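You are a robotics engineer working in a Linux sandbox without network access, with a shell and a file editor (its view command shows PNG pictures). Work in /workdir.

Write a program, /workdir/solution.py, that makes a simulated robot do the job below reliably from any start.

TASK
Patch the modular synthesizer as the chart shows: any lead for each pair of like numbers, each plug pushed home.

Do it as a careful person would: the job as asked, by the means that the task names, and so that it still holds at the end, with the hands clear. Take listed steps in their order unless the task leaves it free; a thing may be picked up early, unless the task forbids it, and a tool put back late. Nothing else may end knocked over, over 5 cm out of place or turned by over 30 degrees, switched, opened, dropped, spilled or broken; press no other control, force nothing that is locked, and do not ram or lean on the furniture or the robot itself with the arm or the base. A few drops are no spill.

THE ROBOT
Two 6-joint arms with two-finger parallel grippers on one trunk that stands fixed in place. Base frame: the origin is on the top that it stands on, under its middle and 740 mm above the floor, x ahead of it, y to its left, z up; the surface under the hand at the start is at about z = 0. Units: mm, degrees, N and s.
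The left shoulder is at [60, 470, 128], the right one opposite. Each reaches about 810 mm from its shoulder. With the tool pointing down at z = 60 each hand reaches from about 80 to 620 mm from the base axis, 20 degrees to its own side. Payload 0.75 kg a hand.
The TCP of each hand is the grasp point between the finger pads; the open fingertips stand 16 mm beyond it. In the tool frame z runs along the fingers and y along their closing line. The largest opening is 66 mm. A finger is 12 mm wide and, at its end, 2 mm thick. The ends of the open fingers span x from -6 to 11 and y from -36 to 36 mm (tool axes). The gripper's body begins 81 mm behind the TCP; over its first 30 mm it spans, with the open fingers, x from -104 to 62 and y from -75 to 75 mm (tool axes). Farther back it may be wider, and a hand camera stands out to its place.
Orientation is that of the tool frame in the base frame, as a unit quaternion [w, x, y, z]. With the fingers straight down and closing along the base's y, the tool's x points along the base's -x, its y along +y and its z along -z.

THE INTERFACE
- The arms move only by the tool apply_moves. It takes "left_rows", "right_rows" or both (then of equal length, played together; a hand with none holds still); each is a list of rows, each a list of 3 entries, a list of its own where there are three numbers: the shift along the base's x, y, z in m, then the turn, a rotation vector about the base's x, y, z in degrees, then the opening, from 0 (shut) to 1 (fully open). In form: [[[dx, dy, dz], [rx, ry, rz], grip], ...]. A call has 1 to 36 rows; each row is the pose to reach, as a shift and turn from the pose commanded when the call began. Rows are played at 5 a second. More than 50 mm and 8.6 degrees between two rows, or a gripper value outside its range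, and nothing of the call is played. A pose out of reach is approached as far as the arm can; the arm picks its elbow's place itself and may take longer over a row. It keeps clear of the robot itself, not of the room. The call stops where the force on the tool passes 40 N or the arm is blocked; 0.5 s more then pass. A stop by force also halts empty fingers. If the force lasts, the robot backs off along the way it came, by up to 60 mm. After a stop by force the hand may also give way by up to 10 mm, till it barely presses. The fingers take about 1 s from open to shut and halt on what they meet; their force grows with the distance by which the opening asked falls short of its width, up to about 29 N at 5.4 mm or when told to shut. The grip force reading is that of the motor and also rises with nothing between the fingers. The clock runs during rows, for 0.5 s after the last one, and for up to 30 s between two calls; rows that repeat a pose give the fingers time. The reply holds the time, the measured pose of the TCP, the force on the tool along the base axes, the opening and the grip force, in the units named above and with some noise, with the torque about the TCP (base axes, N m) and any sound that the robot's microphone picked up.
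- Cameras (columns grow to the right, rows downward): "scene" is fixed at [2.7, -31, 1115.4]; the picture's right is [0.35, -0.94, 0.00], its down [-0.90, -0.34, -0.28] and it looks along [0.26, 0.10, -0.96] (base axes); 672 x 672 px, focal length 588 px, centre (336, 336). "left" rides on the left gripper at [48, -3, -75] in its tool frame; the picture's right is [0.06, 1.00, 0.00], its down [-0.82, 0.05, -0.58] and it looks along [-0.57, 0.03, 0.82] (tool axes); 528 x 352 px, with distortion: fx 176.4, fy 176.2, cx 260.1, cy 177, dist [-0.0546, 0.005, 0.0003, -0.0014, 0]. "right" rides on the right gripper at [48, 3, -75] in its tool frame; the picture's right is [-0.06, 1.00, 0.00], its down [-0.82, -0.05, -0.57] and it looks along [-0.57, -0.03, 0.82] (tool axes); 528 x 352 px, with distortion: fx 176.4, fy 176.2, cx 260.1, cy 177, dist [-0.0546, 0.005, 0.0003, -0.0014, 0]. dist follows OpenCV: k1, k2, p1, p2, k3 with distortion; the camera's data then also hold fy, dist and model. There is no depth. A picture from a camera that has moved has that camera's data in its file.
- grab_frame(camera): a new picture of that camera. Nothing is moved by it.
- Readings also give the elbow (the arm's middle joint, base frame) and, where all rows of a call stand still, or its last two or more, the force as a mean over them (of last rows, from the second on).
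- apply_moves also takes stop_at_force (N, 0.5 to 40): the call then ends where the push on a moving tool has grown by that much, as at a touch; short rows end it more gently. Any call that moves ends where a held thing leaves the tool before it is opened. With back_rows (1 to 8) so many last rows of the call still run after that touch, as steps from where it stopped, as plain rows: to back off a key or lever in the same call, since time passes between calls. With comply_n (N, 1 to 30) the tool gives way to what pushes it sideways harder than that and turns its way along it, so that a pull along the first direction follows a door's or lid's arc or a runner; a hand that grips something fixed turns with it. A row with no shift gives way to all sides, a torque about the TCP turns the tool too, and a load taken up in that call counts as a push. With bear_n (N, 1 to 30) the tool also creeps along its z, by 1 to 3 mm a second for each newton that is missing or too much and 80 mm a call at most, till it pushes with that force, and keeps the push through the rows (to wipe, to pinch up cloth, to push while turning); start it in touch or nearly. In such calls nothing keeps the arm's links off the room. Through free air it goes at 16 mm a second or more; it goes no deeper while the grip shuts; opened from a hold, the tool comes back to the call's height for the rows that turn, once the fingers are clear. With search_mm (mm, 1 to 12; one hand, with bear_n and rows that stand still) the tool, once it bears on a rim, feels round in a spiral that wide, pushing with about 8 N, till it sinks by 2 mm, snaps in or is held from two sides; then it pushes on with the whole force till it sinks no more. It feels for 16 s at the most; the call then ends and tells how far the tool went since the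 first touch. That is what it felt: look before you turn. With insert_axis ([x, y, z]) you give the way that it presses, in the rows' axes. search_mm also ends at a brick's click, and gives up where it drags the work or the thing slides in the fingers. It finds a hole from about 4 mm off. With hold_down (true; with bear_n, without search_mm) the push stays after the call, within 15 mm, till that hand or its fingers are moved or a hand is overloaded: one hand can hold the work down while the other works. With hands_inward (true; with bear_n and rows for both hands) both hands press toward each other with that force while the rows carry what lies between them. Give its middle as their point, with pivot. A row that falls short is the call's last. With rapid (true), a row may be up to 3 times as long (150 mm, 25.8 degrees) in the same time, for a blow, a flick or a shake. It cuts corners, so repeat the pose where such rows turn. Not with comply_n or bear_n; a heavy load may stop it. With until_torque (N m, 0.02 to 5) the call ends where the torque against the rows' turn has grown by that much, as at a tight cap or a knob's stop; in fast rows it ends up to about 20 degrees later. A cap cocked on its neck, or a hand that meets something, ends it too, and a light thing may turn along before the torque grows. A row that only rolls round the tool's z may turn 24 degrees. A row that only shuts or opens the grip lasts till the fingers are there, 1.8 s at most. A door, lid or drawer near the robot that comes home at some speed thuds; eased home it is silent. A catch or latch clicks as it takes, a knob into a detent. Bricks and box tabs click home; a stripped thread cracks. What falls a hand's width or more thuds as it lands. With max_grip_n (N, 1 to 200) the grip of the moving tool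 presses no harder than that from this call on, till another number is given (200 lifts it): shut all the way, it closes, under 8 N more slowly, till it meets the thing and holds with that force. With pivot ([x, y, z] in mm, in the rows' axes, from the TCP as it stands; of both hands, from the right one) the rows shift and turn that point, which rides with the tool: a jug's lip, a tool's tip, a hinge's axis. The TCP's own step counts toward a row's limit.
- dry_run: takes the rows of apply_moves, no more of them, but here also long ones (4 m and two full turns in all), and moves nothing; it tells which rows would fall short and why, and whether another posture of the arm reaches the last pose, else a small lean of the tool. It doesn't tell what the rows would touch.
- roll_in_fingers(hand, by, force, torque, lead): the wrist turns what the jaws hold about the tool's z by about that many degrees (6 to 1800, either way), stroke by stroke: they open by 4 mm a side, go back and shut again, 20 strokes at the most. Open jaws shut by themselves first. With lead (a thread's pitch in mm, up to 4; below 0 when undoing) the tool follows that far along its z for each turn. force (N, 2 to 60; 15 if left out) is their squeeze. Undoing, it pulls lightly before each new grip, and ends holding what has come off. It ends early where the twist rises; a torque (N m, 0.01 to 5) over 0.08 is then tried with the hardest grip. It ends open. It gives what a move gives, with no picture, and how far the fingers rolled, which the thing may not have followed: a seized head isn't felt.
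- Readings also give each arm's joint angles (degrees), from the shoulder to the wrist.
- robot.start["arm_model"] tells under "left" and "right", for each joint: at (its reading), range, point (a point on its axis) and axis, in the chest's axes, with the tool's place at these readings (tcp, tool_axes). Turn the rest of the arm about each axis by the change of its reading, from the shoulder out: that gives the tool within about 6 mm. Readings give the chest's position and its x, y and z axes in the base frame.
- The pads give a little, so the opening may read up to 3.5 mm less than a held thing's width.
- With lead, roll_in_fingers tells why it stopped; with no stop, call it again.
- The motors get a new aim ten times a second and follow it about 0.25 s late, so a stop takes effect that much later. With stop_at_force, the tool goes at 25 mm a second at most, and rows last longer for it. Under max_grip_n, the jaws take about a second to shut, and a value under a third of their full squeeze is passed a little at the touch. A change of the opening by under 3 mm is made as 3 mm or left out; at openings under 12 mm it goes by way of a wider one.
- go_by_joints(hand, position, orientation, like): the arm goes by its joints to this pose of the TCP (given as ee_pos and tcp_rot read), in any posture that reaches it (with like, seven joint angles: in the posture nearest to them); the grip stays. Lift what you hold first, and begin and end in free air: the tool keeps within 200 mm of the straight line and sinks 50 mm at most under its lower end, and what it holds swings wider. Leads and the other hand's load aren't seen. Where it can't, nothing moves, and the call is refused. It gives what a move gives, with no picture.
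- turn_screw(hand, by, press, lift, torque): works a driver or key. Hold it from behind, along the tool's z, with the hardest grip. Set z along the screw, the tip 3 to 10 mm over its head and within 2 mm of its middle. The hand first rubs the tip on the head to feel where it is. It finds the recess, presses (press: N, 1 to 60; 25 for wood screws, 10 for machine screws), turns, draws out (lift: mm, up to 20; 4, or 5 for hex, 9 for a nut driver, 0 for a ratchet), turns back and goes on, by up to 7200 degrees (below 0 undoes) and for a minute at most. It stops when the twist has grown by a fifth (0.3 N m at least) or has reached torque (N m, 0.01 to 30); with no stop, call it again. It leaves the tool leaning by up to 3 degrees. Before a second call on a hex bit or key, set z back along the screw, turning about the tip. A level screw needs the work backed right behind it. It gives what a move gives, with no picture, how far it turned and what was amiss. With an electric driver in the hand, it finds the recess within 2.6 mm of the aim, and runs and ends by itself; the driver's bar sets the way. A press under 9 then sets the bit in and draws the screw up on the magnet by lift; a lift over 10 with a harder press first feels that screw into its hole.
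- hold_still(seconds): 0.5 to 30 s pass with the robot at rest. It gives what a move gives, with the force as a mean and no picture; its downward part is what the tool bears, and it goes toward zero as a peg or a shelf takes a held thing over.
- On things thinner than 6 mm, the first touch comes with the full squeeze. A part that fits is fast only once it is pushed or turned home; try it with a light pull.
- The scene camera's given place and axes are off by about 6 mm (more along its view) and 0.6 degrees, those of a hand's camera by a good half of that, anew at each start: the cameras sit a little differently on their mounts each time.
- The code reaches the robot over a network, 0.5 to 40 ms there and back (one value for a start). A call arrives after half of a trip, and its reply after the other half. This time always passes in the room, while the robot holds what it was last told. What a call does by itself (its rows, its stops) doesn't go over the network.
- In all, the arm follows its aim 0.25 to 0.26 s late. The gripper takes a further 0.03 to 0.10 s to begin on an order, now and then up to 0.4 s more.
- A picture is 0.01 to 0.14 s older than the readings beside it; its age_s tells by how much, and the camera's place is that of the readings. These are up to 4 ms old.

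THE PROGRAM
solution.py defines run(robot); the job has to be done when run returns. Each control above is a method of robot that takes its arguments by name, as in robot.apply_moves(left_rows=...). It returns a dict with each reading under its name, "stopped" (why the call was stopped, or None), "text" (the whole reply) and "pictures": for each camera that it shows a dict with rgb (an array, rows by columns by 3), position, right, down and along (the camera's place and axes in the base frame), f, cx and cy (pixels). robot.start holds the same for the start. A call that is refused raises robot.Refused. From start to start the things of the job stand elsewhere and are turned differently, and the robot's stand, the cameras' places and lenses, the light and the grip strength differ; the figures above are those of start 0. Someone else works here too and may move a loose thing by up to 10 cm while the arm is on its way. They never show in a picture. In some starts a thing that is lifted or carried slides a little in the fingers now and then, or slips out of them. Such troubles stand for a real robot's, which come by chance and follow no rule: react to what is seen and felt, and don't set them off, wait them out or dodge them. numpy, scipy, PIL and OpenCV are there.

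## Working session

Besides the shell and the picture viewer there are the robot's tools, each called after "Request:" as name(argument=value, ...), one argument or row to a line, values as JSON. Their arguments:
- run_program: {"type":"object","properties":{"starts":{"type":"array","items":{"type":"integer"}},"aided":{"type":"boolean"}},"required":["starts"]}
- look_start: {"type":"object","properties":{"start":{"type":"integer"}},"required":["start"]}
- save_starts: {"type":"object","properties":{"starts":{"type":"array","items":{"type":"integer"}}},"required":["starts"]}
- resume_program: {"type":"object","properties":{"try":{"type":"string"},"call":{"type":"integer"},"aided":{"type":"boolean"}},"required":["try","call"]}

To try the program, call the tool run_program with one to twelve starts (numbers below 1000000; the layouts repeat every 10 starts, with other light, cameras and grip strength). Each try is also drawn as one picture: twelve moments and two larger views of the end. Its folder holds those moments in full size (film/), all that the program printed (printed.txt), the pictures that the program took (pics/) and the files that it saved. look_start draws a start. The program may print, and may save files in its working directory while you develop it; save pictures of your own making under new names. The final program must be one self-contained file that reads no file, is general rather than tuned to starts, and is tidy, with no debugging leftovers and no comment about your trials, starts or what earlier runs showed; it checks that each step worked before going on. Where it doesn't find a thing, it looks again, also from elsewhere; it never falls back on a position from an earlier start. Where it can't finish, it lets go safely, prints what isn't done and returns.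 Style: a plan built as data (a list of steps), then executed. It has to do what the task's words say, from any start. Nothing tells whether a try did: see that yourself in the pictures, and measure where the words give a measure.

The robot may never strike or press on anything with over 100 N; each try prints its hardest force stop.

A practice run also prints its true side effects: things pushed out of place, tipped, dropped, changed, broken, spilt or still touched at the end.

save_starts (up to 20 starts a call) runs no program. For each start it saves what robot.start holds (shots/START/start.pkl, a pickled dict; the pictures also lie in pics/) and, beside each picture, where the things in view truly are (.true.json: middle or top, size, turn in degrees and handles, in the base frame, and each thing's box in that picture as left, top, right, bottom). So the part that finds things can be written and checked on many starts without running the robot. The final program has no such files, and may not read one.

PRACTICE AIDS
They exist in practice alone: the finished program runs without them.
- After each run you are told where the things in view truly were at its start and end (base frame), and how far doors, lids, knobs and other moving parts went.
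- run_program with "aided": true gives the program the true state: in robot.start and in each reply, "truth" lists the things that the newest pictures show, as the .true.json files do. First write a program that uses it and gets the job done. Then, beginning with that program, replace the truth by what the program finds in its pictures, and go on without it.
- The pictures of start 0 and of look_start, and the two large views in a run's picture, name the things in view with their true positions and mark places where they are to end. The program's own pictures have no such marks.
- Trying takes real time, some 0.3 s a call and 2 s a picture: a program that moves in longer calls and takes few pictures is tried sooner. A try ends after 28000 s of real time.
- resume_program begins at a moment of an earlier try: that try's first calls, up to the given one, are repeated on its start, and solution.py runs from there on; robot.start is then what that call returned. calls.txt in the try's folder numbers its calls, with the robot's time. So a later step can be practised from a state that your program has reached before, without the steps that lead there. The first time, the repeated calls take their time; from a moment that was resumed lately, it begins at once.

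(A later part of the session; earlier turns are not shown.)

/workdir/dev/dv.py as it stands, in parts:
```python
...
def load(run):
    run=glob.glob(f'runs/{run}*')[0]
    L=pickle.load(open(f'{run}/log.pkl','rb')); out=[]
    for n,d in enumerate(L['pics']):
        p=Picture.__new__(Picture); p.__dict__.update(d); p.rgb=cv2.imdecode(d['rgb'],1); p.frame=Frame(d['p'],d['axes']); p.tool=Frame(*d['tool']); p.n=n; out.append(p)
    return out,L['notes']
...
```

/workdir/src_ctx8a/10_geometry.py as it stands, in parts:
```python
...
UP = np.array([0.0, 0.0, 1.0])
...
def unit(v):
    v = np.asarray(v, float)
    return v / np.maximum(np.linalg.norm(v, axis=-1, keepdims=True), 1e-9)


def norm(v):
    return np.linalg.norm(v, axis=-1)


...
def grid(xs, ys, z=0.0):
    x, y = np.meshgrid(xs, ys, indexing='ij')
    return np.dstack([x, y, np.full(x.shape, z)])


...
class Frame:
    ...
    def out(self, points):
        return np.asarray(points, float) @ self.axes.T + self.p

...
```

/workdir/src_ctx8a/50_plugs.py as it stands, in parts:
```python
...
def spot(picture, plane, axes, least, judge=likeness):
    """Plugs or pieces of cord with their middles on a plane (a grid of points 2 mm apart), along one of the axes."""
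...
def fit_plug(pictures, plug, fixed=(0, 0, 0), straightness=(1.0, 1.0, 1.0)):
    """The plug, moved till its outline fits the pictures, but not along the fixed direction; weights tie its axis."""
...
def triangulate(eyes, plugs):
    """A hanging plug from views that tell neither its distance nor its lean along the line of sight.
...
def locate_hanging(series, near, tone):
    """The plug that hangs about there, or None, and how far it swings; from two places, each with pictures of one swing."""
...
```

View /workdir/v/m.png

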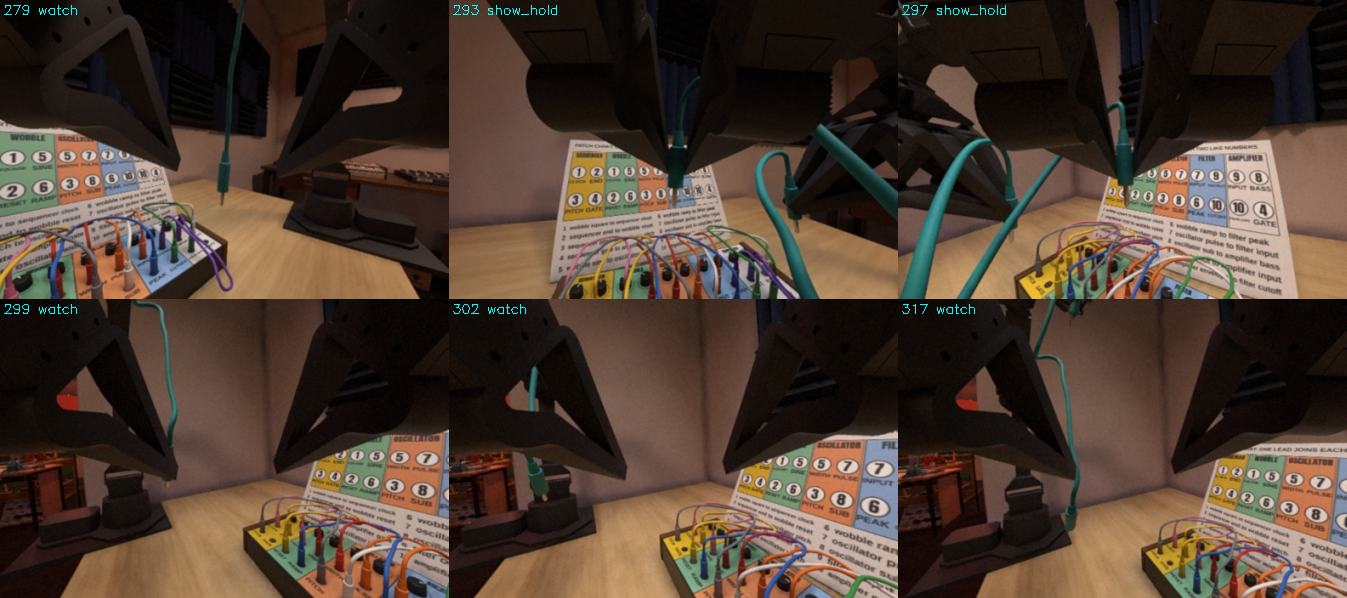

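```bash
cd /workdir && for f in runs/04[46]*/trace.txt; do grep -E '^(aside|ANEW)' $f | awk -v f=${f:5:12} '/^aside/{a[$2]=$0} /^ANEW/{print f, a[$2]}' | tr -d ' ' | cut -c1-110; done
cat > dev/t73.py <<'E'
import sys,os; os.environ['OMP_NUM_THREADS']='1'; sys.path.insert(0,'dev')
from dv import *
cv2.setNumThreads(1)
def cands(picture, near, liking, reach, scales):
    def alike(plug):
        plug.merit *= liking(plug)*np.exp(- 2 * (1 + plug.axis[2])); return plug
    eye = picture.frame.p
    ahead = unit((near - eye) * [1, 1, 0]); across = np.cross(UP, ahead)
    axes = unit(np.tan(np.radians(np.arange(-56, 57, 7)))[:, None] * across - UP)
    upright = grid(*[np.arange(-reach, reach + 1, 2.0)] * 2) @ np.array([UP, across, ahead])
    spotted = [alike(plug) for scale in scales for plug in spot(picture, eye + scale * (near - eye) + upright, axes, 0.05)]
    spotted.sort(key=lambda plug: -plug.merit)
    return [alike(fit_plug([picture], plug, straightness=(8, 8, 8))) for plug in spotted[:3 * len(scales)]]
def one(run):
    P,N=load(run); out=[]
    for i,(ids,place,tone) in enumerate(N['hang2'][:22]):
        series=[[P[n] for n in s] for s in ids]
        plug,sw=locate_hanging(series,place,tone)
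        if plug is None: continue
        ps=[s[0] for s in series]; eyes=np.array([p.frame.p for p in ps])
        C=[cands(p,plug.centre,lambda g:norm(np.cross(unit(plug.centre-p.frame.p),g.centre-p.frame.p))>12,60,1.13**np.arange(-3,3)) for p in ps]
        best=(0,None,None)
        for pr in itertools.product(*C):
            g=triangulate(eyes,pr); w=g.merit*np.exp(-(norm((pr[0].tone-pr[1].tone)[1:])/.3)**2)*(g.centre[2]>place[2]-60)
            if w>best[0]: best=(w,(g.centre-plug.centre).round(),[round(x.merit,2) for x in pr])
        out.append((round(best[0],3),run,ids[0][0],*best[1:]))
    return out
if __name__=='__main__':
    import multiprocessing as mp
    R=sum(mp.Pool().map(one,[d[5:] for a in sys.argv[1:] for d in sorted(glob.glob(f'runs/{a}*'))]),[])
    R.sort(key=lambda r:-r[0]); print(len(R))
    for r in R[:10]+[r for r in R if r[1]=='046_start84' and r[2] in (86,92)]: print(*r)
E
nproc; time python3 dev/t73.py 046 044
```

```text
044_start55/asideright[0.68,0.64,0.64][7.89,-3.79][62.25,61.99,60.99][-1.89,-1.47,-0.45]
044_start77/asideright[0.75,0.7,0.7][8.89,-1.42][52.38,52.52,52.77][5.9,4.98,5.68]
046_start82/asideleft[0.72,0.69,0.66][9.29,-0.42][55.14,54.19,54.72][-1.79,-0.65,-0.96]
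046_start87/asideright[0.76,0.67,0.69][10.0,0.65][53.84,52.51,53.31][7.5,7.59,7.39]
046_start89/asideright[0.71,0.67,0.72][8.55,-2.22][53.73,54.35,55.35][0.06,-0.24,-0.4]
046_start89/asideright[0.57,0.67,0.64][3.75,-4.5][61.93,59.67,61.13][-5.73,-4.33,-5.41]
2
Still running in the background as job /tmp/bash_jobs.1000/a155d1857071 (pid 13097).
```

```bash
cd /workdir && cat /tmp/bash_jobs.1000/a155d1857071/stdout; cat /tmp/bash_jobs.1000/a155d1857071/rc; wc -l src/*.py; cat src/70_job.py
```

```text
044_start55/asideright[0.68,0.64,0.64][7.89,-3.79][62.25,61.99,60.99][-1.89,-1.47,-0.45]
044_start77/asideright[0.75,0.7,0.7][8.89,-1.42][52.38,52.52,52.77][5.9,4.98,5.68]
046_start82/asideleft[0.72,0.69,0.66][9.29,-0.42][55.14,54.19,54.72][-1.79,-0.65,-0.96]
046_start87/asideright[0.76,0.67,0.69][10.0,0.65][53.84,52.51,53.31][7.5,7.59,7.39]
046_start89/asideright[0.71,0.67,0.72][8.55,-2.22][53.73,54.35,55.35][0.06,-0.24,-0.4]
046_start89/asideright[0.57,0.67,0.64][3.75,-4.5][61.93,59.67,61.13][-5.73,-4.33,-5.41]
2
   84 src/05_dev.py
  178 src/10_geometry.py
  333 src/20_arm.py
  142 src/30_panel.py
   73 src/40_chart.py
  230 src/50_plugs.py
   34 src/60_room.py
  705 src/70_job.py
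 1779 total


# ---------------------------------------------------------------- the job

FINGER_CORNERS = np.array([[-3.3, 0, 16], [8.7, 0, 16]])    # in the tool's frame
CLOSING = np.array([0.0, 1.0, 0.0])  # the line along which the fingers close
PICK_ALONG = -3.0                    # where on a lying plug the fingers come down
HOLD = np.array([2.7, 0, 7.0])       # the point of the tool that takes a hanging plug ...
HOLD_ALONG = -5.0                    # ... and the place on the plug that it takes
HOLD_TILT = 53.0                     # the tool's tilt when it holds a plug upright
WELL_HELD = Plug(HOLD - HOLD_ALONG * spin(1, HOLD_TILT) @ UP, spin(1, HOLD_TILT) @ UP)
INWARD = 60.0                        # how far the hands head toward each other when they share a lead
SWING_TIME = 1.05                    # of a hanging lead
HANG = np.array([55.0, 0, -300.0])   # where one plug hangs, from the hand that holds the other

# How a lead can be taken from the table: what to look for, how plainly it must show, how cluttered its sides may be,
# and stances (heading along or against it, and tilt).
Take = collections.namedtuple('Take', 'find least clutter stances')
BY_CLEAR_PLUG = Take(lying_plugs, 0.5, 0.08, [(-1, -38), (-1, -33), (-1, -43)])
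BY_ANY_PLUG = BY_CLEAR_PLUG._replace(clutter=1)
BY_CORD = Take(lying_cords, 0.25, 1, [(way, tilt) for tilt in (0, 15, -15) for way in (1, -1)])

# Forces down a plug, each with the sideways force by which it is rocked meanwhile.
PUSHES = [(10, 0), (19, 0), (21, 4), (24, 6), (28, 8)]
SHOULDER_PUSHES = [(10, 0), (20, 0), (26, 5), (31, 8), (33, 10)]
LAST_PUSH = (21, 4)    # a plug snaps a little before it is quite down
PULLS = [(-8, 0), (-14, 3), (-20, 5), (-26, 6), (-32, 6)]
ROCKING = np.vstack([level(np.arange(0, 361, 36.0)), np.zeros((3, 3))])

# Stations for the left arm; the right arm has them mirrored.
PARK = (260, 300, 230, 0, 0)
HALF_WAY = (180, 85, 315, -48, 42)
TABLE_VIEWS = [(160, 220, 160, -10, 0), (270, 300, 160, -10, 0), (360, 340, 160, -10, 10),
               (450, 380, 160, -10, 20), (520, 400, 150, -10, 25), (170, 90, 190, -45, 0)]
SEARCH_VIEWS = [(290, 60, 165, 0, -10), (300, 20, 175, 0, 0), (240, 20, 180, 0, -5), (280, 130, 190, 0, -10)]
PANEL_VIEWS = [(70, 110, 70, 0, -25), (20, 60, 60, -30, 0), (0, 20, 90, -80, 5), (20, 40, 75, -50, 45),
               (20, 110, 75, -25, 45), (0, -40, 50, 0, 50), (0, 90, 100, -70, 30), (20, 120, 130, 0, 0),
               (20, 150, 90, 50, -30), (0, 150, 80, 90, -40), (0, 170, 140, 80, -20)]
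CHART_VIEWS = [(350, 0, 255, 0, 65), (300, 40, 260, 0, 68), (380, -30, 250, -5, 65), (260, 0, 270, 0, 65)]
# For the hand that looks, and the hand that shows its plug.
HOLD_VIEWS = [((290, 65, 225, -30, 50), (245, 50, 225, -40, 50)), ((285, 60, 255, -35, 60), (235, 50, 215, -35, 50)),
              ((240, 65, 250, -30, 55), (220, 45, 215, -45, 50))]
# How far behind and above a hanging plug the hand looks at it, and how far the plug may then swing.
HANGING_VIEWS = [(46, 70, 3), (50, 100, 3), (56, 70, 4), (50, 120, 5), (72, 55, 6), (46, 85, 6)]


def mirrored(arm, view):
    x, y, z, heading, tilt = view
    return np.array([x, arm.sense * y, z, arm.sense * heading, tilt, 0.0])


def backed_off(station):
    return station + np.r_[20 * UP - 25 * level(station[3]), 0, 0, 0]


def holds_plug(arm):
    return 7 < arm.width < 11


def holds_anything(arm):
    return 1 < arm.width < 11


def slant(plug):
    """The angle between a plug, given in the tool's frame, and the fingers."""
    return np.degrees(np.arctan2(plug.axis[0], plug.axis[2]))


def outward(plug):
    """The way across a held plug and out of the fingers."""
    return np.cross(plug.axis, CLOSING)


def sits_well(plug):
    """Whether a plug, given in the tool's frame, is held firmly and so that it can be put in upright."""
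    off = plug.at(HOLD_ALONG) - HOLD
    return 44 < slant(plug) < 60 and -10 < off @ outward(plug) < 8.5 and -7 < off @ plug.axis < 8


class Job:
    """What is known of the desk, and the things that the robot can do there."""

    def __init__(self, robot):
        self.robot = robot
        self.arms = {side: Arm(robot, side) for side in SIDES}
        self.panel = self.chart = None
        self.sightings, self.pairs = [], []
        self.plugged = {}       # for each jack with a plug in it, whether that has snapped home
        self.held = {}          # for each arm, the plug that it holds upright, in the tool's frame
        self.tone = None        # of the lead in hand
        self.used_tones = []    # of the leads that are plugged in
        self.ways_up = {}       # for a hand that is down at the table, the stations that lead back
        self.views = [(arm, view) for view in TABLE_VIEWS for arm in self.arms.values()]

    def other(self, arm):
        return next(a for a in self.arms.values() if a is not arm)

    @property
    def table(self):
        return self.panel.p[2] - CASE_HEIGHT

    def off_things(self, points):
        return np.minimum(off_case(self.panel, points), off_chart(self.chart, points))

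    def room_along(self, arm, stations):
        """The least room between the hand and the things on the desk, on its way through stations."""
        q = arm.route(stations)
        if q is None:
            return -np.inf
        poses = arm.model.true_pose(q[1:])
        return self.off_things(poses.p[:, None] + HAND @ np.swapaxes(poses.axes, 1, 2)).min()

    # ------------------------------------------------------------ looking round

    def park(self, _=None):
        travel({arm: [mirrored(arm, PARK)] for arm in self.arms.values()})

    def sight_jacks(self, picture, found):
        """Add a sighting of the jacks, and fit the arms and the panel anew."""
        found = found and sharpen(picture, self.panel or level_fit(JACKS[found[0]], picture.on_level(found[1], 48)), *found)
        if not found:
            return False
        self.sightings.append((picture, *found))
        self.panel, misfits = adjust({side: arm.model for side, arm in self.arms.items()},
                                     self.panel or level_fit(JACKS[found[0]], picture.on_level(found[1], 48)), self.sightings)
        trace('calib', len(found[0]), misfits.max(), self.panel.p)    #DEV
        return True

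    def get_bearings(self, side):
        """Find the synthesizer, and learn from views of its jacks where this hand truly is."""
        arm = self.arms[side]
        for view in SEARCH_VIEWS:
            arm.go(mirrored(arm, view), rest=2)
            picture = arm.look()
            if self.sight_jacks(picture, find_jacks(picture, 48)):
                break
        else:
            raise Setback('the synthesizer is not to be seen')
        for view in PANEL_VIEWS:
            station = mirrored(arm, view)
            station[:3] = self.panel.out(station[:3])
            if arm.reaches(station):
                arm.go(station, rest=2)
                picture = arm.look()
                self.sight_jacks(picture, measure_jacks(picture, self.panel, 12))
        arm.go(mirrored(arm, PARK))

    def read_chart(self, _):
        for view, arm in itertools.product(CHART_VIEWS, self.arms.values()):
            arm.go(mirrored(arm, (290, 200, 240, 0, 15)), mirrored(arm, view), rest=2)
            picture = arm.look()
            arm.go(mirrored(arm, (290, 200, 240, 0, 15)), mirrored(arm, PARK))
            found = find_chart(picture, self.table)
            pairs = found and like_numbers(picture, *found)
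            if pairs:
                self.chart = found[0]
                self.pairs = sorted(pairs, key=lambda p: (sum(k >= COLUMNS for k in p), abs(JACKS[p[0], 1] - JACKS[p[1], 1])))
                snap(self, 'chart')    #DEV
                return
        raise Setback('the chart cannot be read')

    # ------------------------------------------------------------ fetching a lead

    def on_table(self, picture, take):
        """The plugs, or the pieces of cord, that a picture shows on the table; the handiest first."""
        def drawback(thing):
            if take is not BY_CORD:
                return thing.centre[0] / 300 - thing.merit + 3 * clutter(picture, thing)
            novelty = min([norm((thing.tone - tone) * [0.5, 1, 1]) for tone in self.used_tones] + [0.4])
            return -thing.merit * novelty * min(self.off_things(thing.centre), 100)

        plane = grid(np.arange(-60, 200, 2.0), np.arange(-200, 200, 2.0), self.table + RADIUS) + picture.frame.p * [1, 1, 0]
        things = [thing for thing in take.find(picture, plane, take.least) if on_open_table(thing.centre)
                  and self.off_things(np.linspace(thing.centre, picture.frame.p, 40)).min() > 2]
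        return sorted(things, key=drawback)

    def way_down(self, arm, thing, take):
        """Stations from where the hand is, down to a thing on the table; None if there is no room or no reach."""
        here = arm.station()
        for bank, (way, tilt) in itertools.product((0, -10, 10, -20, 20), take.stances):
            lowest = FINGER_CORNERS[np.argmin(FINGER_CORNERS @ attitude(0, tilt)[2])]
            place = np.r_[thing.at(PICK_ALONG)[:2], self.table + abs(bank) / 8]
            station = arm.station(pose_at(station_for(place, lowest, bearing(way * thing.axis), tilt, bank)))
            over = station - np.r_[30 * attitude(*station[3:])[:, 2], 0, 0, 0]
            if self.room_along(arm, [over, over, station]) < 5 or not arm.model.admits(pose_at(station)):
                continue
            turned = np.r_[here[:3], station[3], 0, 0]
            for detour in ([], [turned, np.r_[over[:2], 150, over[3:]]], [turned, np.r_[here[:2], 80, over[3:]]]):
                if self.room_along(arm, [here, *detour, over, station]) > 5 and arm.may(*detour, over, station):
                    return [*detour, over, station]
        return None

    def search(self, take):
        """Look over the table, view by view, till a lead has been taken. Returns the arm that holds it, or None."""
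        for _ in range(len(self.views)):
            arm, view = self.views[0]
            arm.opening = FULL_OPENING
            travel({arm: [mirrored(arm, PARK), mirrored(arm, view)], self.other(arm): [mirrored(self.other(arm), PARK)] * 2}, rest=2)
            things = self.on_table(arm.look(), take)[:8]
            trace('plugs', *[np.r_[p.centre[:2], p.merit] for p in things[:4]])    #DEV
            ways = ((thing, self.way_down(arm, thing, take)) for thing in things)
            for thing, way in itertools.islice(((thing, way) for thing, way in ways if way), 3):
                if self.pick(arm, thing, take, way):
                    return arm
            self.views.append(self.views.pop(0))
        return None

    def pick(self, arm, thing, take, way):
        """Look at a plug or a piece of cord from close by, and take it up. Tells whether that worked."""
        self.ways_up[arm] = way[-2::-1] + [arm.station()]
        arm.opening = FULL_OPENING
        arm.go(*way[:-1], rest=2)
        around = grid(np.arange(-36, 37, 2.0), np.arange(-36, 37, 2.0), self.table + RADIUS) + thing.centre * [1, 1, 0]
        picture = arm.look()
        found = min((seen for seen in take.find(picture, around, 0.6 * take.least) if clutter(picture, seen) <= take.clutter),
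                    key=lambda seen: norm(seen.centre - thing.centre) - 30 * seen.merit, default=None)
        trace('pick', found and found.merit, found and found.centre, thing.centre, way[-1][3:])    #DEV
        way = found and self.way_down(arm, found, take)
        if way:
            self.ways_up[arm][:0] = way[-2::-1]
            arm.opening = 19
            down = [way[-1] + np.r_[z * UP, 0, 0, 0] for z in (14, 10, 7, 5, 3.5)]
            arm.go(*way[:-1], down[0], rest=3)
            for _ in range(3):
                if norm((arm.station() - down[0])[:2]) > 1.5:
                    arm.go(down[0], rest=1)
            arm.go(*down[1:], rest=2)
            arm.feel_down(np.zeros(3), way[-1][2] - (7 if take is BY_CORD else 3), min(arm.force[2], 3) + 3)
            trace('down', arm, (arm.station()[:3] - way[-1][:3]) @ spin(2, way[-1][3]))    #DEV
            found.centre[2] += arm.pose.p[2] - way[-1][2]
            self.tone = found.tone
            if take is BY_CORD:
                arm.grip(0)
                trace('shut', arm.width)    #DEV
            else:
                self.take_hold(arm, found, widest=9.9)
        self.rise(arm)
        if holds_anything(arm):
            self.lift(arm, thing.centre)
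        return holds_anything(arm)

    def lift(self, arm, place):
        """Lift a lead that was taken at that place over the open table, where any other that lay across it drops off."""
        x, y = np.clip(place[0], 310, 450), np.clip(abs(place[1]) + 130, 330, 420)
        arm.go(mirrored(arm, (x, y, 220, -10, 10)), mirrored(arm, (x, y, 450, -10, 30)), rest=3)

    def lay_out(self, arm):
        """Lay the lead that hangs from this hand on the open table, alongside the synthesizer."""
        def room(sweep):
            lane = np.linspace(sweep[0], sweep[-1], 10)[:, :3] * [1, 1, 0]
            return min(self.off_things(lane).min(), 3 * self.room_along(arm, sweep), 80)

        sweep = max(([mirrored(arm, (x, y, self.table + z, -10, tilt))
                      for x, z, tilt in ((320, 430, 22), (335, 240, 0), (end, 55, 15), (end, 40, 15))]
                     for y in range(330, 381, 10) for end in (510, 480, 450)), key=room)
        arm.go(sweep[0], rest=5)
        arm.go(*sweep[1:], pace=0.6)
        arm.grip(FULL_OPENING)
        self.held.pop(arm, None)
        self.rise(arm)
        self.views.sort(key=lambda own: (own[0] is not arm, abs(own[1][0] - sweep[0][0])))

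    def rise(self, arm):
        """Lift a hand clear of the things on the desk: by the way that it came down, straight up, or by the shoulder."""
        here, height = arm.station(), self.panel.p[2] + 130
        ways = [self.ways_up[arm]] if arm in self.ways_up else []
        ways += [[np.r_[here[:2], height, here[3:] * shrink]] for shrink in ([1, 1, 1], [0.5, 0.7, 0], [0, 0.3, 0])]
        ways += [[arm.station(arm.model.true_pose(arm.q + arm.swing(np.zeros(3), height - here[2])))]]
        ways = [[station for station in way if station[2] > here[2]] for way in ways]
< truncated lines 287-427 >
...y = [arm for arm, plug in self.held.items() if not sits_well(plug)]
            if not badly:
                snap(self, 'both')    #DEV
                return
            if len(self.held) < 2:
                break
            trace('ANEW', badly[0].side)    #DEV
            self.let_hang(badly[0])
            self.take_other_end(number)
        raise Setback('a plug sits badly in the fingers')

    def show_hold(self, arm, shift):
        """Measure this hand's plug from the side, as the median of the other hand's views."""
        other, pictures = self.other(arm), []
        for looking, showing in HOLD_VIEWS:
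            travel({other: [mirrored(other, looking) + shift], arm: [mirrored(arm, showing) + shift]}, rest=2)
            picture = other.look()
            pictures.append(picture.placed(arm.pose.inverse() @ picture.frame))
        self.check_hold(arm, arm.look())
        was = self.held[arm]
        seen = [match_held(picture, was, (5, 13), CLOSING, 22) for picture in pictures]
        for picture in pictures: note('face', (picture.n, picture.frame.p, picture.frame.axes, was.centre, was.axis, self.tone))    #DEV
        tip, axis = np.median([(plug.at(TIP + (was.centre - plug.centre) @ plug.axis), plug.axis) for plug in seen], axis=0)
        self.held[arm] = Plug(tip - TIP * unit(axis), axis)
        trace('aside', arm.side, np.array([p.merit for p in seen]), (self.held[arm].at(HOLD_ALONG) - HOLD) @ np.c_[outward(self.held[arm]), axis], np.array([slant(p) for p in seen]), np.array([(p.at(TIP) - was.at(TIP)) @ outward(was) for p in seen]))    #DEV
        if other not in self.held:
            other.go(mirrored(other, PARK))

    def check_hold(self, arm, picture):
        """Measure anew, with the hand's own camera, how far along the plug the fingers hold it."""
        if not holds_plug(arm):
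            raise Setback('a plug has slipped out')
        was = Plug(self.held[arm].centre * [1, 0, 1], self.held[arm].axis * [1, 0, 1])
        picture = picture.placed(arm.model.camera())
        plug = match_held(picture, was, (14, 1.5), outward(was), 0)
        self.held[arm] = fit_plug([picture], plug, [outward(was), was.axis], (100, 25, 100))
        trace('hold', plug.merit, (plug.at(HOLD_ALONG) - HOLD) @ np.c_[outward(plug), plug.axis], (plug.centre - was.centre) @ was.axis, slant(plug), arm.width, truly(plug.carried(arm.pose)))    #DEV
        note('hold', (picture.n, was.centre, was.axis, plug.centre, plug.axis, self.tone))    #DEV

    # ------------------------------------------------------------ plugging in

    def ends(self, number):
        """The arm and the jack for each end of a pair, in the order of plugging in: back row and outer side first."""
        ends = zip(self.arms.values(), sorted(self.pairs[number], key=lambda k: -JACKS[k, 1]))
        return sorted(ends, key=lambda end: (end[1] >= COLUMNS, -end[0].sense * JACKS[end[1], 1]))

    def ends_home(self, number):
        """How many ends of a pair, in their order, have snapped home."""
        return len(list(itertools.takewhile(self.plugged.get, [jack for _, jack in self.ends(number)])))

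    def check_panel(self, _):
        """Look down on the jacks. If they are not where they were, find them anew."""
        travel({arm: [np.r_[self.panel.out([-30, 100 * arm.sense, 150]), -15 * arm.sense, 15, 0]]
                for arm in self.arms.values()}, rest=2)
        for arm in self.arms.values():
            picture = arm.look()
            indices, pixels = measure_jacks(picture, self.panel, 6)
            trace('free', indices, (picture.on_level(pixels, self.panel.p[2]) - self.panel.out(JACKS[indices])).mean(0) if len(indices) else '')    #DEV
            if 2 * len(indices) > len(JACKS) - len(self.plugged):
                return
            found = find_jacks(picture, self.panel.p[2])
            if found:
                self.panel = level_fit(JACKS[found[0]], picture.on_level(found[1], self.panel.p[2]))
                trace('MOVED', self.panel.p)    #DEV
                return

    def over_jack(self, arm, place, heading):
        """The station that holds this hand's plug upright with its tip at a place."""
        plug = self.held.get(arm, WELL_HELD)
        return station_for(place, plug.at(TIP), heading, slant(plug), -np.degrees(np.clip(plug.axis[1], -0.04, 0.04)))

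    def heading_for(self, arm, place, skew=5):
        """A heading that much askew to the rows, or as near to that as the arm reaches with ease."""
        for tried in sorted(range(-19, 46, 4), key=lambda angle: abs(angle - skew)):
            heading = bearing(self.panel.axes[:, 0]) - tried * arm.sense
            if arm.model.is_easy(pose_at([self.over_jack(arm, place + z * UP, heading) for z in (110, -25)])):
                return heading
        raise Setback('a jack is out of reach')

    def come_over(self, end, other_end):
        """Bring one hand over its jack, and the other to wait beside it."""
        (a, j), (b, k) = end, other_end
        place = self.panel.out(JACKS[j])
        wait = self.panel.out([JACKS[k, 0] + 30, JACKS[j, 1] + b.sense * max(175, abs(JACKS[j, 1] - JACKS[k, 1])), 0])
        heading, aside = self.heading_for(a, place), self.heading_for(b, wait, 21)
        trace('patch', j, k, bearing(self.panel.axes[:, 0]), heading, aside)    #DEV
        travel({a: [self.over_jack(a, place + z * UP, heading) for z in (110, 50)],
                b: [self.over_jack(b, wait + z * UP, aside) for z in (110, 70)]})

    def feel_for_jack(self, arm, place, heading):
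        """Dip the plug at the likeliest spot, again and again, till its tip sinks in. Tells whether it did."""
        frame, tip = Frame(place, spin(2, heading)), self.held[arm].at(TIP)
        spots = grid(np.arange(-8, 8.1, 0.5), np.arange(-4, 4.1, 0.5))
        chance = (1 + norm(spots / [2.6, 1.4, 1]) ** 2) ** -2.0
        for _ in range(6):
            aim = spots.reshape(-1, 3)[ndi.gaussian_filter(chance, 2).argmax()]
            arm.take_aim(tip, frame.out(aim), 3, 0.5)
            arm.lower(tip, max(frame.into(arm.pose.out(tip))[2] - 2.5, 1.8))
            arm.feel_down(tip, place[2] - 4.5, 6)
            landed = frame.into(arm.pose.out(tip))
            trace('peck', aim[:2], landed, arm.force)    #DEV
            note('peck', (len(_T['pics']), place, heading, landed, arm.force))    #DEV
            if landed[2] < -3.2:
                return True
            chance *= 1 - 0.9 * np.exp(-(norm((spots - landed)[..., :2]) / 1.4) ** 4)
            arm.lower(tip, -8)
        return False

    def bear(self, arm, heading, pushes, far_enough):
        """Push a plug down, or pull it up, with rising force and without canting it. Tells whether it snapped."""
        def push(force, rocking):
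            upright = pose_at(self.over_jack(arm, np.r_[start[:2], arm.pose.out(plug.at(TIP))[2]], heading))
            arm.press(upright, plug.at(BODY), sideways - force * UP + (rocking * ROCKING if rocking else np.zeros((4, 3))))
            sideways[:2] += 0.5 * arm.force[:2]
            trace('push', force, (arm.pose.out(plug.at(TIP)) - start) @ spin(2, heading), arm.station()[5], arm.force, arm.reply.get('heard'), truly(self.held[arm].carried(arm.pose), arm))    #DEV
            return arm.pose.out(plug.at(TIP)) - start, 'snap' in arm.reply.get('heard', '')

        plug, sideways = self.held[arm], np.zeros(3)
        start = arm.pose.out(plug.at(TIP))
        for moved, snapped in itertools.starmap(push, pushes):
            if snapped or abs(moved[2]) > far_enough or norm(moved[:2]) > 7:
                break
        if snapped:
            push(*LAST_PUSH)
        arm.press(arm.pose, HOLD, np.zeros((2, 3)))
        return snapped

    def take_standing(self, arm, jack, place, heading, height):
        """Shut the fingers, that high over the panel, on a plug that stands in its jack. Tells whether one does."""
        grasp = station_for(place + height * UP, HOLD, heading, HOLD_TILT)
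        arm.opening = 22
        arm.go(backed_off(grasp))
        arm.settle(grasp, 1.5)
        arm.grip(0)
        self.held[arm] = Plug(place + BODY * UP, -UP).carried(arm.pose.inverse())
        if not holds_anything(arm):
            del self.plugged[jack]
        return jack in self.plugged

    def let_go(self, arm):
        arm.grip(22)
        del self.held[arm]
        arm.go(backed_off(arm.station()), rest=1)

    def plug_in(self, arm, jack):
        """Find the jack with the plug's tip and push the plug home; by its shoulder, if it slides in the fingers."""
        place = self.panel.out(JACKS[jack])
        heading = self.heading_for(arm, place)
        arm.go(self.over_jack(arm, place + (12 if jack < COLUMNS else 9) * UP, heading), rest=2)
        picture = arm.look()
        self.check_hold(arm, picture)
        note('hover', (picture.n, jack, self.held[arm].centre, self.held[arm].axis))    #DEV
        indices, pixels = measure_jacks(picture, self.panel, 5, [jack])
        if len(indices):
            trace('jack', picture.on_level(pixels[0], place[2]) - place)    #DEV
            place = picture.on_level(pixels[0], place[2])
        if not self.feel_for_jack(arm, place, heading):
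            raise Setback('a plug does not find its jack')
        self.plugged[jack] = self.bear(arm, heading, PUSHES, 13)
        self.let_go(arm)
        trace('seated', jack, self.plugged[jack])    #DEV
        if not self.plugged[jack]:
            if self.take_standing(arm, jack, place, heading, 45):
                self.plugged[jack] = self.bear(arm, heading, SHOULDER_PUSHES, 20)
            self.let_go(arm)
        if not self.plugged.get(jack):
            raise Setback('a plug has not snapped home')
        self.rise(arm)
        arm.opening = FULL_OPENING
        arm.go(mirrored(arm, (250, 170, 230, 0, 15)), mirrored(arm, PARK))

    def pull_out(self, arm, jack):
        place = self.panel.out(JACKS[jack])
        heading = self.heading_for(arm, place)
        if self.take_standing(arm, jack, place, heading, BODY - HOLD_ALONG + 2):
            self.bear(arm, heading, PULLS, 14)
        if holds_plug(arm) and arm.pose.out(self.held[arm].at(TIP))[2] > place[2] - 2:
            del self.plugged[jack]
        else:
            self.let_go(arm)
        self.rise(arm)

    def free_lead(self, number):
        """Take out again a lead that an earlier attempt has left half plugged in, unless its other end is well in hand."""
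        ends = self.ends(number)
        loose = self.held.get(ends[1][0])
        if self.ends_home(number) and loose and sits_well(loose):
            return
        for end, other_end in (ends[::-1], ends):
            if end[1] in self.plugged:
                self.come_over(end, other_end)
                self.pull_out(*end)

    def plug_first(self, number):
        self.come_over(*self.ends(number))
        self.plug_in(*self.ends(number)[0])
        snap(self, 'half')    #DEV

    def plug_second(self, number):
        _, (arm, jack) = self.ends(number)
        if arm not in self.held:
            raise Setback('the free end of a lead is not in hand')
        place = self.panel.out(JACKS[jack])
        arm.go(self.over_jack(arm, place + 60 * UP, self.heading_for(arm, place)))
        self.plug_in(arm, jack)
        self.used_tones.append(self.tone)
        scene(self)    #DEV
        snap(self, 'done')    #DEV

    # ------------------------------------------------------------ after a setback

    def recover(self):
        """Find out what the hands still hold, and lift them clear."""
        for arm in self.arms.values():
            arm.grip(arm.opening)
            if not holds_plug(arm):
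                self.held.pop(arm, None)
        for arm in self.arms.values():
            dangling = holds_anything(arm) and not self.held and len(self.plugged) % 2 == 0
            if arm not in self.held and not dangling:
                arm.grip(max(arm.width, 22))
            self.rise(arm)
            if dangling:
                self.put_away(arm)

    def put_away(self, arm):
        self.other(arm).go(mirrored(self.other(arm), PARK))
        self.lay_out(arm)

    def give_up(self, _):
        """Put down what the hands hold: a free lead on the table, the loose end of another on the panel."""
        self.recover()
        for arm in list(self.held):
            if len(self.plugged) % 2:
                place = self.panel.out([CASE_FRONT + 15, 80 * arm.sense, 0])
                arm.go(*[self.over_jack(arm, place + z * UP, self.heading_for(arm, place)) for z in (100, 8)])
                self.let_go(arm)
                self.rise(arm)
            elif len(self.held) == 2:
                self.let_hang(arm)
            else:
                self.put_away(arm)


# ---------------------------------------------------------------- the plan

# A step is needed till so many ends of its pair are home. After a setback, work goes on from the step called restart.
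Step = collections.namedtuple('Step', 'action subject ends restart')
SURVEY = [(Job.park, None), (Job.get_bearings, 'left'), (Job.get_bearings, 'right'), (Job.read_chart, None)]
PATCHING = [(Job.free_lead, 2), (Job.take_lead, 1), (Job.take_other_end, 1), (Job.check_holds, 2),
            (Job.check_panel, 1), (Job.plug_first, 1), (Job.plug_second, 2)]
ENDING = [Step(Job.give_up, None, None, 0), Step(Job.park, None, None, 1)]
TRIES = 8


def make_plan():
    plan = [Step(action, subject, None, n) for n, (action, subject) in enumerate(SURVEY)]
    for number in range(COLUMNS):
        plan += [Step(action, number, ends, len(plan)) for action, ends in PATCHING]
    return plan


def execute(job, plan):
    """Carry out the steps, till all are done or one has failed too often."""
    n, setbacks, shaken = 0, collections.Counter(), False
    n = _T.pop('first', 0)    #DEV
    while n < len(plan):
        step = plan[n]
        try:
            if shaken:
                shaken = False
                job.recover()
                snap(job, 'recovered')    #DEV
            if step.ends is None or job.ends_home(step.subject) < step.ends:
                step.action(job, step.subject)
            n += 1
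        except (Setback, job.robot.Refused) as trouble:
            trace('SETBACK', step.action.__name__, step.subject, trouble)    #DEV
            scene(job)    #DEV
            n, shaken = step.restart, True
            setbacks[n] += 1
            if setbacks[n] == TRIES:
                print(f'Giving up: {trouble}.')
                return


def run(robot):
    job = Job(robot)
    job = _T.get('job', job)    #DEV
    execute(job, make_plan())
    execute(job, ENDING)
    if not job.pairs:
        print('Not done: no lead is plugged in.')
    for number, pair in enumerate(job.pairs):
        if job.ends_home(number) < 2:
            print('Not done: the lead between', ' and '.join(f'jack {k % COLUMNS + 1} of row {k // COLUMNS + 1}' for k in pair))cat: /tmp/bash_jobs.1000/a155d1857071/rc: No such file or directory
```

```bash
cd /workdir && sed -n 258,412p src/70_job.py; ps aux | grep t73 | head; cat dev/t73.py
```

```text
        arm.grip(FULL_OPENING)
        self.held.pop(arm, None)
        self.rise(arm)
        self.views.sort(key=lambda own: (own[0] is not arm, abs(own[1][0] - sweep[0][0])))

    def rise(self, arm):
        """Lift a hand clear of the things on the desk: by the way that it came down, straight up, or by the shoulder."""
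        here, height = arm.station(), self.panel.p[2] + 130
        ways = [self.ways_up[arm]] if arm in self.ways_up else []
        ways += [[np.r_[here[:2], height, here[3:] * shrink]] for shrink in ([1, 1, 1], [0.5, 0.7, 0], [0, 0.3, 0])]
        ways += [[arm.station(arm.model.true_pose(arm.q + arm.swing(np.zeros(3), height - here[2])))]]
        ways = [[station for station in way if station[2] > here[2]] for way in ways]
        way = next((way for way in ways if not way or arm.reaches(*way)), ways[0])
        if way:
            arm.go(*way)
        self.ways_up.pop(arm, None)

    def take_hold(self, arm, plug, widest=np.inf):
        """Shut the fingers on a plug; they open again if they have missed it, or pinched a cord along with it."""
        opening = arm.opening
        arm.grip(0)
        trace('shut', arm.width)    #DEV
        if holds_plug(arm) and arm.width < widest:
            plug = plug.carried(arm.pose.inverse())
            self.held[arm] = Plug(plug.centre * [1, 0, 1], plug.axis * [1, 0, 1], plug.tone)
        else:
            arm.grip(opening)

    def take_lead(self, _):
        """Take a free lead by a plug. If no plug lies so that it can be taken, a lead is laid out anew."""
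        for _ in range(4):
            if self.held or self.search(BY_CLEAR_PLUG) or self.search(BY_ANY_PLUG):
                return
            arm = self.search(BY_CORD)
            if arm is None:
                break
            self.lay_out(arm)
            scene(self)    #DEV
        raise Setback('no free lead is to be had')

    # ------------------------------------------------------------ a plug for each hand

    def hanging_place(self, arm):
        """Where this hand takes a hanging plug."""
        return np.array([165.0, -50.0 * arm.sense, self.panel.p[2] + 105])

    def aloft(self, arm):
        """The station from which the far plug of the lead in this hand hangs at the other hand's hanging place."""
        heading = -INWARD * arm.sense
        return station_for(self.hanging_place(self.other(arm)) - spin(2, heading) @ HANG, HOLD, heading, 35)

    def beside(self, arm, place, ahead, aside, above, tilt=HOLD_TILT):
        """A station near a hanging plug."""
        heading = -INWARD * arm.sense
        return station_for(place + spin(2, heading) @ [ahead, aside * arm.sense, above], HOLD, heading, tilt)

    def calm(self, arm, place):
        """Put the shut fingers in the way of the lead that swings about there, and draw them back gently."""
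        def poke(*depths):
            return [self.beside(arm, place, depth, 0, 45, 66) for depth in depths]

        arm.opening = 0
        arm.go(*poke(-60, 30), rest=8)
        arm.go(*poke(*np.arange(27, -25, -3.0), -45))
        arm.opening = FULL_OPENING

    def watch(self, arm, station):
        """Pictures from a station, spread over one swing of a hanging lead."""
        arm.go(station, rest=3)
        pictures = []
        for pause in (0, SWING_TIME / 3, SWING_TIME / 3):
            time.sleep(pause)
            pictures.append(arm.look())
        return pictures

    def find_hanging(self, arm):
        """Bring the hanging plug to rest at this hand's hanging place, and measure from two sides where it is."""
        holder, place = self.other(arm), self.hanging_place(arm)
        for back, above, swing_allowed in HANGING_VIEWS:
            if not holds_plug(holder):
                raise Setback('the lead has slipped out')
            self.calm(arm, place)
            series = [self.watch(arm, self.beside(arm, place, -back, 0, above)),
                      self.watch(arm, self.beside(arm, place, -back, 70, above + 10))]
            note('hang2', ([[p.n for p in pictures] for pictures in series], place, self.tone))    #DEV
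            holder.read(arm.reply)
            plug, swing = locate_hanging(series, place, self.tone)
            if plug is None:
                continue
            trace('hangs', plug.centre - place, np.degrees(plug.axis @ spin(2, -INWARD * arm.sense))[:2], swing, plug.merit, truly(plug))    #DEV
            better = holder.station() + 0.7 * np.r_[place - plug.centre, 0, 0, 0]
            if norm(plug.centre - place) < 28:
                if swing < swing_allowed:
                    return plug
            elif norm((better - self.aloft(holder))[:3]) < 90 and holder.reaches(better):
                holder.go(better, pace=0.4)
        raise Setback('no plug is seen hanging still')

    def ways_to_hanging(self, arm, plug):
        """Ways to take a hanging plug. The hand is banked, so that its bracket passes beside the cord."""
        for (share, askew), inward, bank in itertools.product(((1, 0.45), (0.5, 0.7)), (INWARD, 45, 30, 75), (20, -20)):
            heading = -inward * arm.sense
            x, y, z = plug.axis @ spin(2, heading) @ spin(0, bank)
            tilt = np.clip(HOLD_TILT + share * np.degrees(np.arctan2(x, -z)), 20, 88)
            grasp = station_for(plug.at(HOLD_ALONG) - 2 * level(heading), HOLD, heading, tilt, bank)
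            if abs(y) < askew and arm.model.is_easy(pose_at(grasp)):
                yield [self.beside(arm, plug.centre, -55, 0, 20), grasp - np.r_[35 * level(heading), 0, 0, 0], grasp]

    def take_hanging(self, arm):
        """Take the hanging plug so that it can be put in upright."""
        plug = self.find_hanging(arm)
        for way in self.ways_to_hanging(arm, plug):
            if arm.reaches(*way, mirrored(arm, HALF_WAY)):
                arm.go(*way[:-1])
                arm.settle(way[-1], 2.0)
                self.take_hold(arm, plug)
                break
        if arm not in self.held:
            raise Setback('the fingers have missed the hanging plug')
        snap(self, 'one')    #DEV
        travel({arm: [mirrored(arm, HALF_WAY)] for arm in self.held})

    def take_other_end(self, _):
        """Let the lead hang from one hand, and take its far plug with the other."""
        if len(self.held) == 2:
            return
        first, = self.held
        second = self.other(first)
        ready = self.beside(second, self.hanging_place(second), -110, 0, 60)
        if norm(first.pose.p - self.aloft(first)[:3]) > 100:
            travel({first: [mirrored(first, (290, 250, 440, -40, 28)), mirrored(first, (210, 160, 460, -55, 30)), self.aloft(first)],
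                    second: [mirrored(second, PARK), mirrored(second, (230, 170, 230, -30, 15)), ready]})
        else:
            travel({first: [self.aloft(first)], second: [ready]})
        self.take_hanging(second)

    def let_hang(self, arm):
        """Let go of this hand's plug, so that it hangs from the other hand."""
        other = self.other(arm)
        travel({arm: [mirrored(arm, HALF_WAY), self.beside(arm, self.hanging_place(arm), 0, 0, 30, 65)],
                other: [mirrored(other, HALF_WAY), self.aloft(other)]})
        arm.grip(FULL_OPENING)
        del self.held[arm]
        arm.go(self.beside(arm, self.hanging_place(arm), -70, 0, 40, 65), pace=0.5)

    def check_holds(self, number):
        """Measure how the plugs sit in the fingers; one that sits badly is taken anew."""
        _, jack = self.ends(number)[0]
        slack = np.array([35, 0.22 * self.panel.out(JACKS[jack])[1], 0, 0, 0, 0]) * (jack in self.plugged)
        for _ in range(4):
            for arm in self.held:
                self.show_hold(arm, slack)
            badly = [arm for arm, plug in self.held.items() if not sits_well(plug)]
            if not badly:
                snap(self, 'both')    #DEV
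agent    13225  0.0  0.0   4320  2688 ?        S    09:11   0:00 grep t73
import sys,os; os.environ['OMP_NUM_THREADS']='1'; sys.path.insert(0,'dev')
from dv import *
cv2.setNumThreads(1)
def cands(picture, near, liking, reach, scales):
    def alike(plug):
        plug.merit *= liking(plug)*np.exp(- 2 * (1 + plug.axis[2])); return plug
    eye = picture.frame.p
    ahead = unit((near - eye) * [1, 1, 0]); across = np.cross(UP, ahead)
    axes = unit(np.tan(np.radians(np.arange(-56, 57, 7)))[:, None] * across - UP)
    upright = grid(*[np.arange(-reach, reach + 1, 2.0)] * 2) @ np.array([UP, across, ahead])
    spotted = [alike(plug) for scale in scales for plug in spot(picture, eye + scale * (near - eye) + upright, axes, 0.05)]
    spotted.sort(key=lambda plug: -plug.merit)
    return [alike(fit_plug([picture], plug, straightness=(8, 8, 8))) for plug in spotted[:3 * len(scales)]]
def one(run):
    P,N=load(run); out=[]
    for i,(ids,place,tone) in enumerate(N['hang2'][:22]):
        series=[[P[n] for n in s] for s in ids]
        plug,sw=locate_hanging(series,place,tone)
        if plug is None: continue
        ps=[s[0] for s in series]; eyes=np.array([p.frame.p for p in ps])
        C=[cands(p,plug.centre,lambda g:norm(np.cross(unit(plug.centre-p.frame.p),g.centre-p.frame.p))>12,60,1.13**np.arange(-3,3)) for p in ps]
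        best=(0,None,None)
        for pr in itertools.product(*C):
            g=triangulate(eyes,pr); w=g.merit*np.exp(-(norm((pr[0].tone-pr[1].tone)[1:])/.3)**2)*(g.centre[2]>place[2]-60)
            if w>best[0]: best=(w,(g.centre-plug.centre).round(),[round(x.merit,2) for x in pr])
        out.append((round(best[0],3),run,ids[0][0],*best[1:]))
    return out
if __name__=='__main__':
    import multiprocessing as mp
    R=sum(mp.Pool().map(one,[d[5:] for a in sys.argv[1:] for d in sorted(glob.glob(f'runs/{a}*'))]),[])
    R.sort(key=lambda r:-r[0]); print(len(R))
    for r in R[:10]+[r for r in R if r[1]=='046_start84' and r[2] in (86,92)]: print(*r)
```

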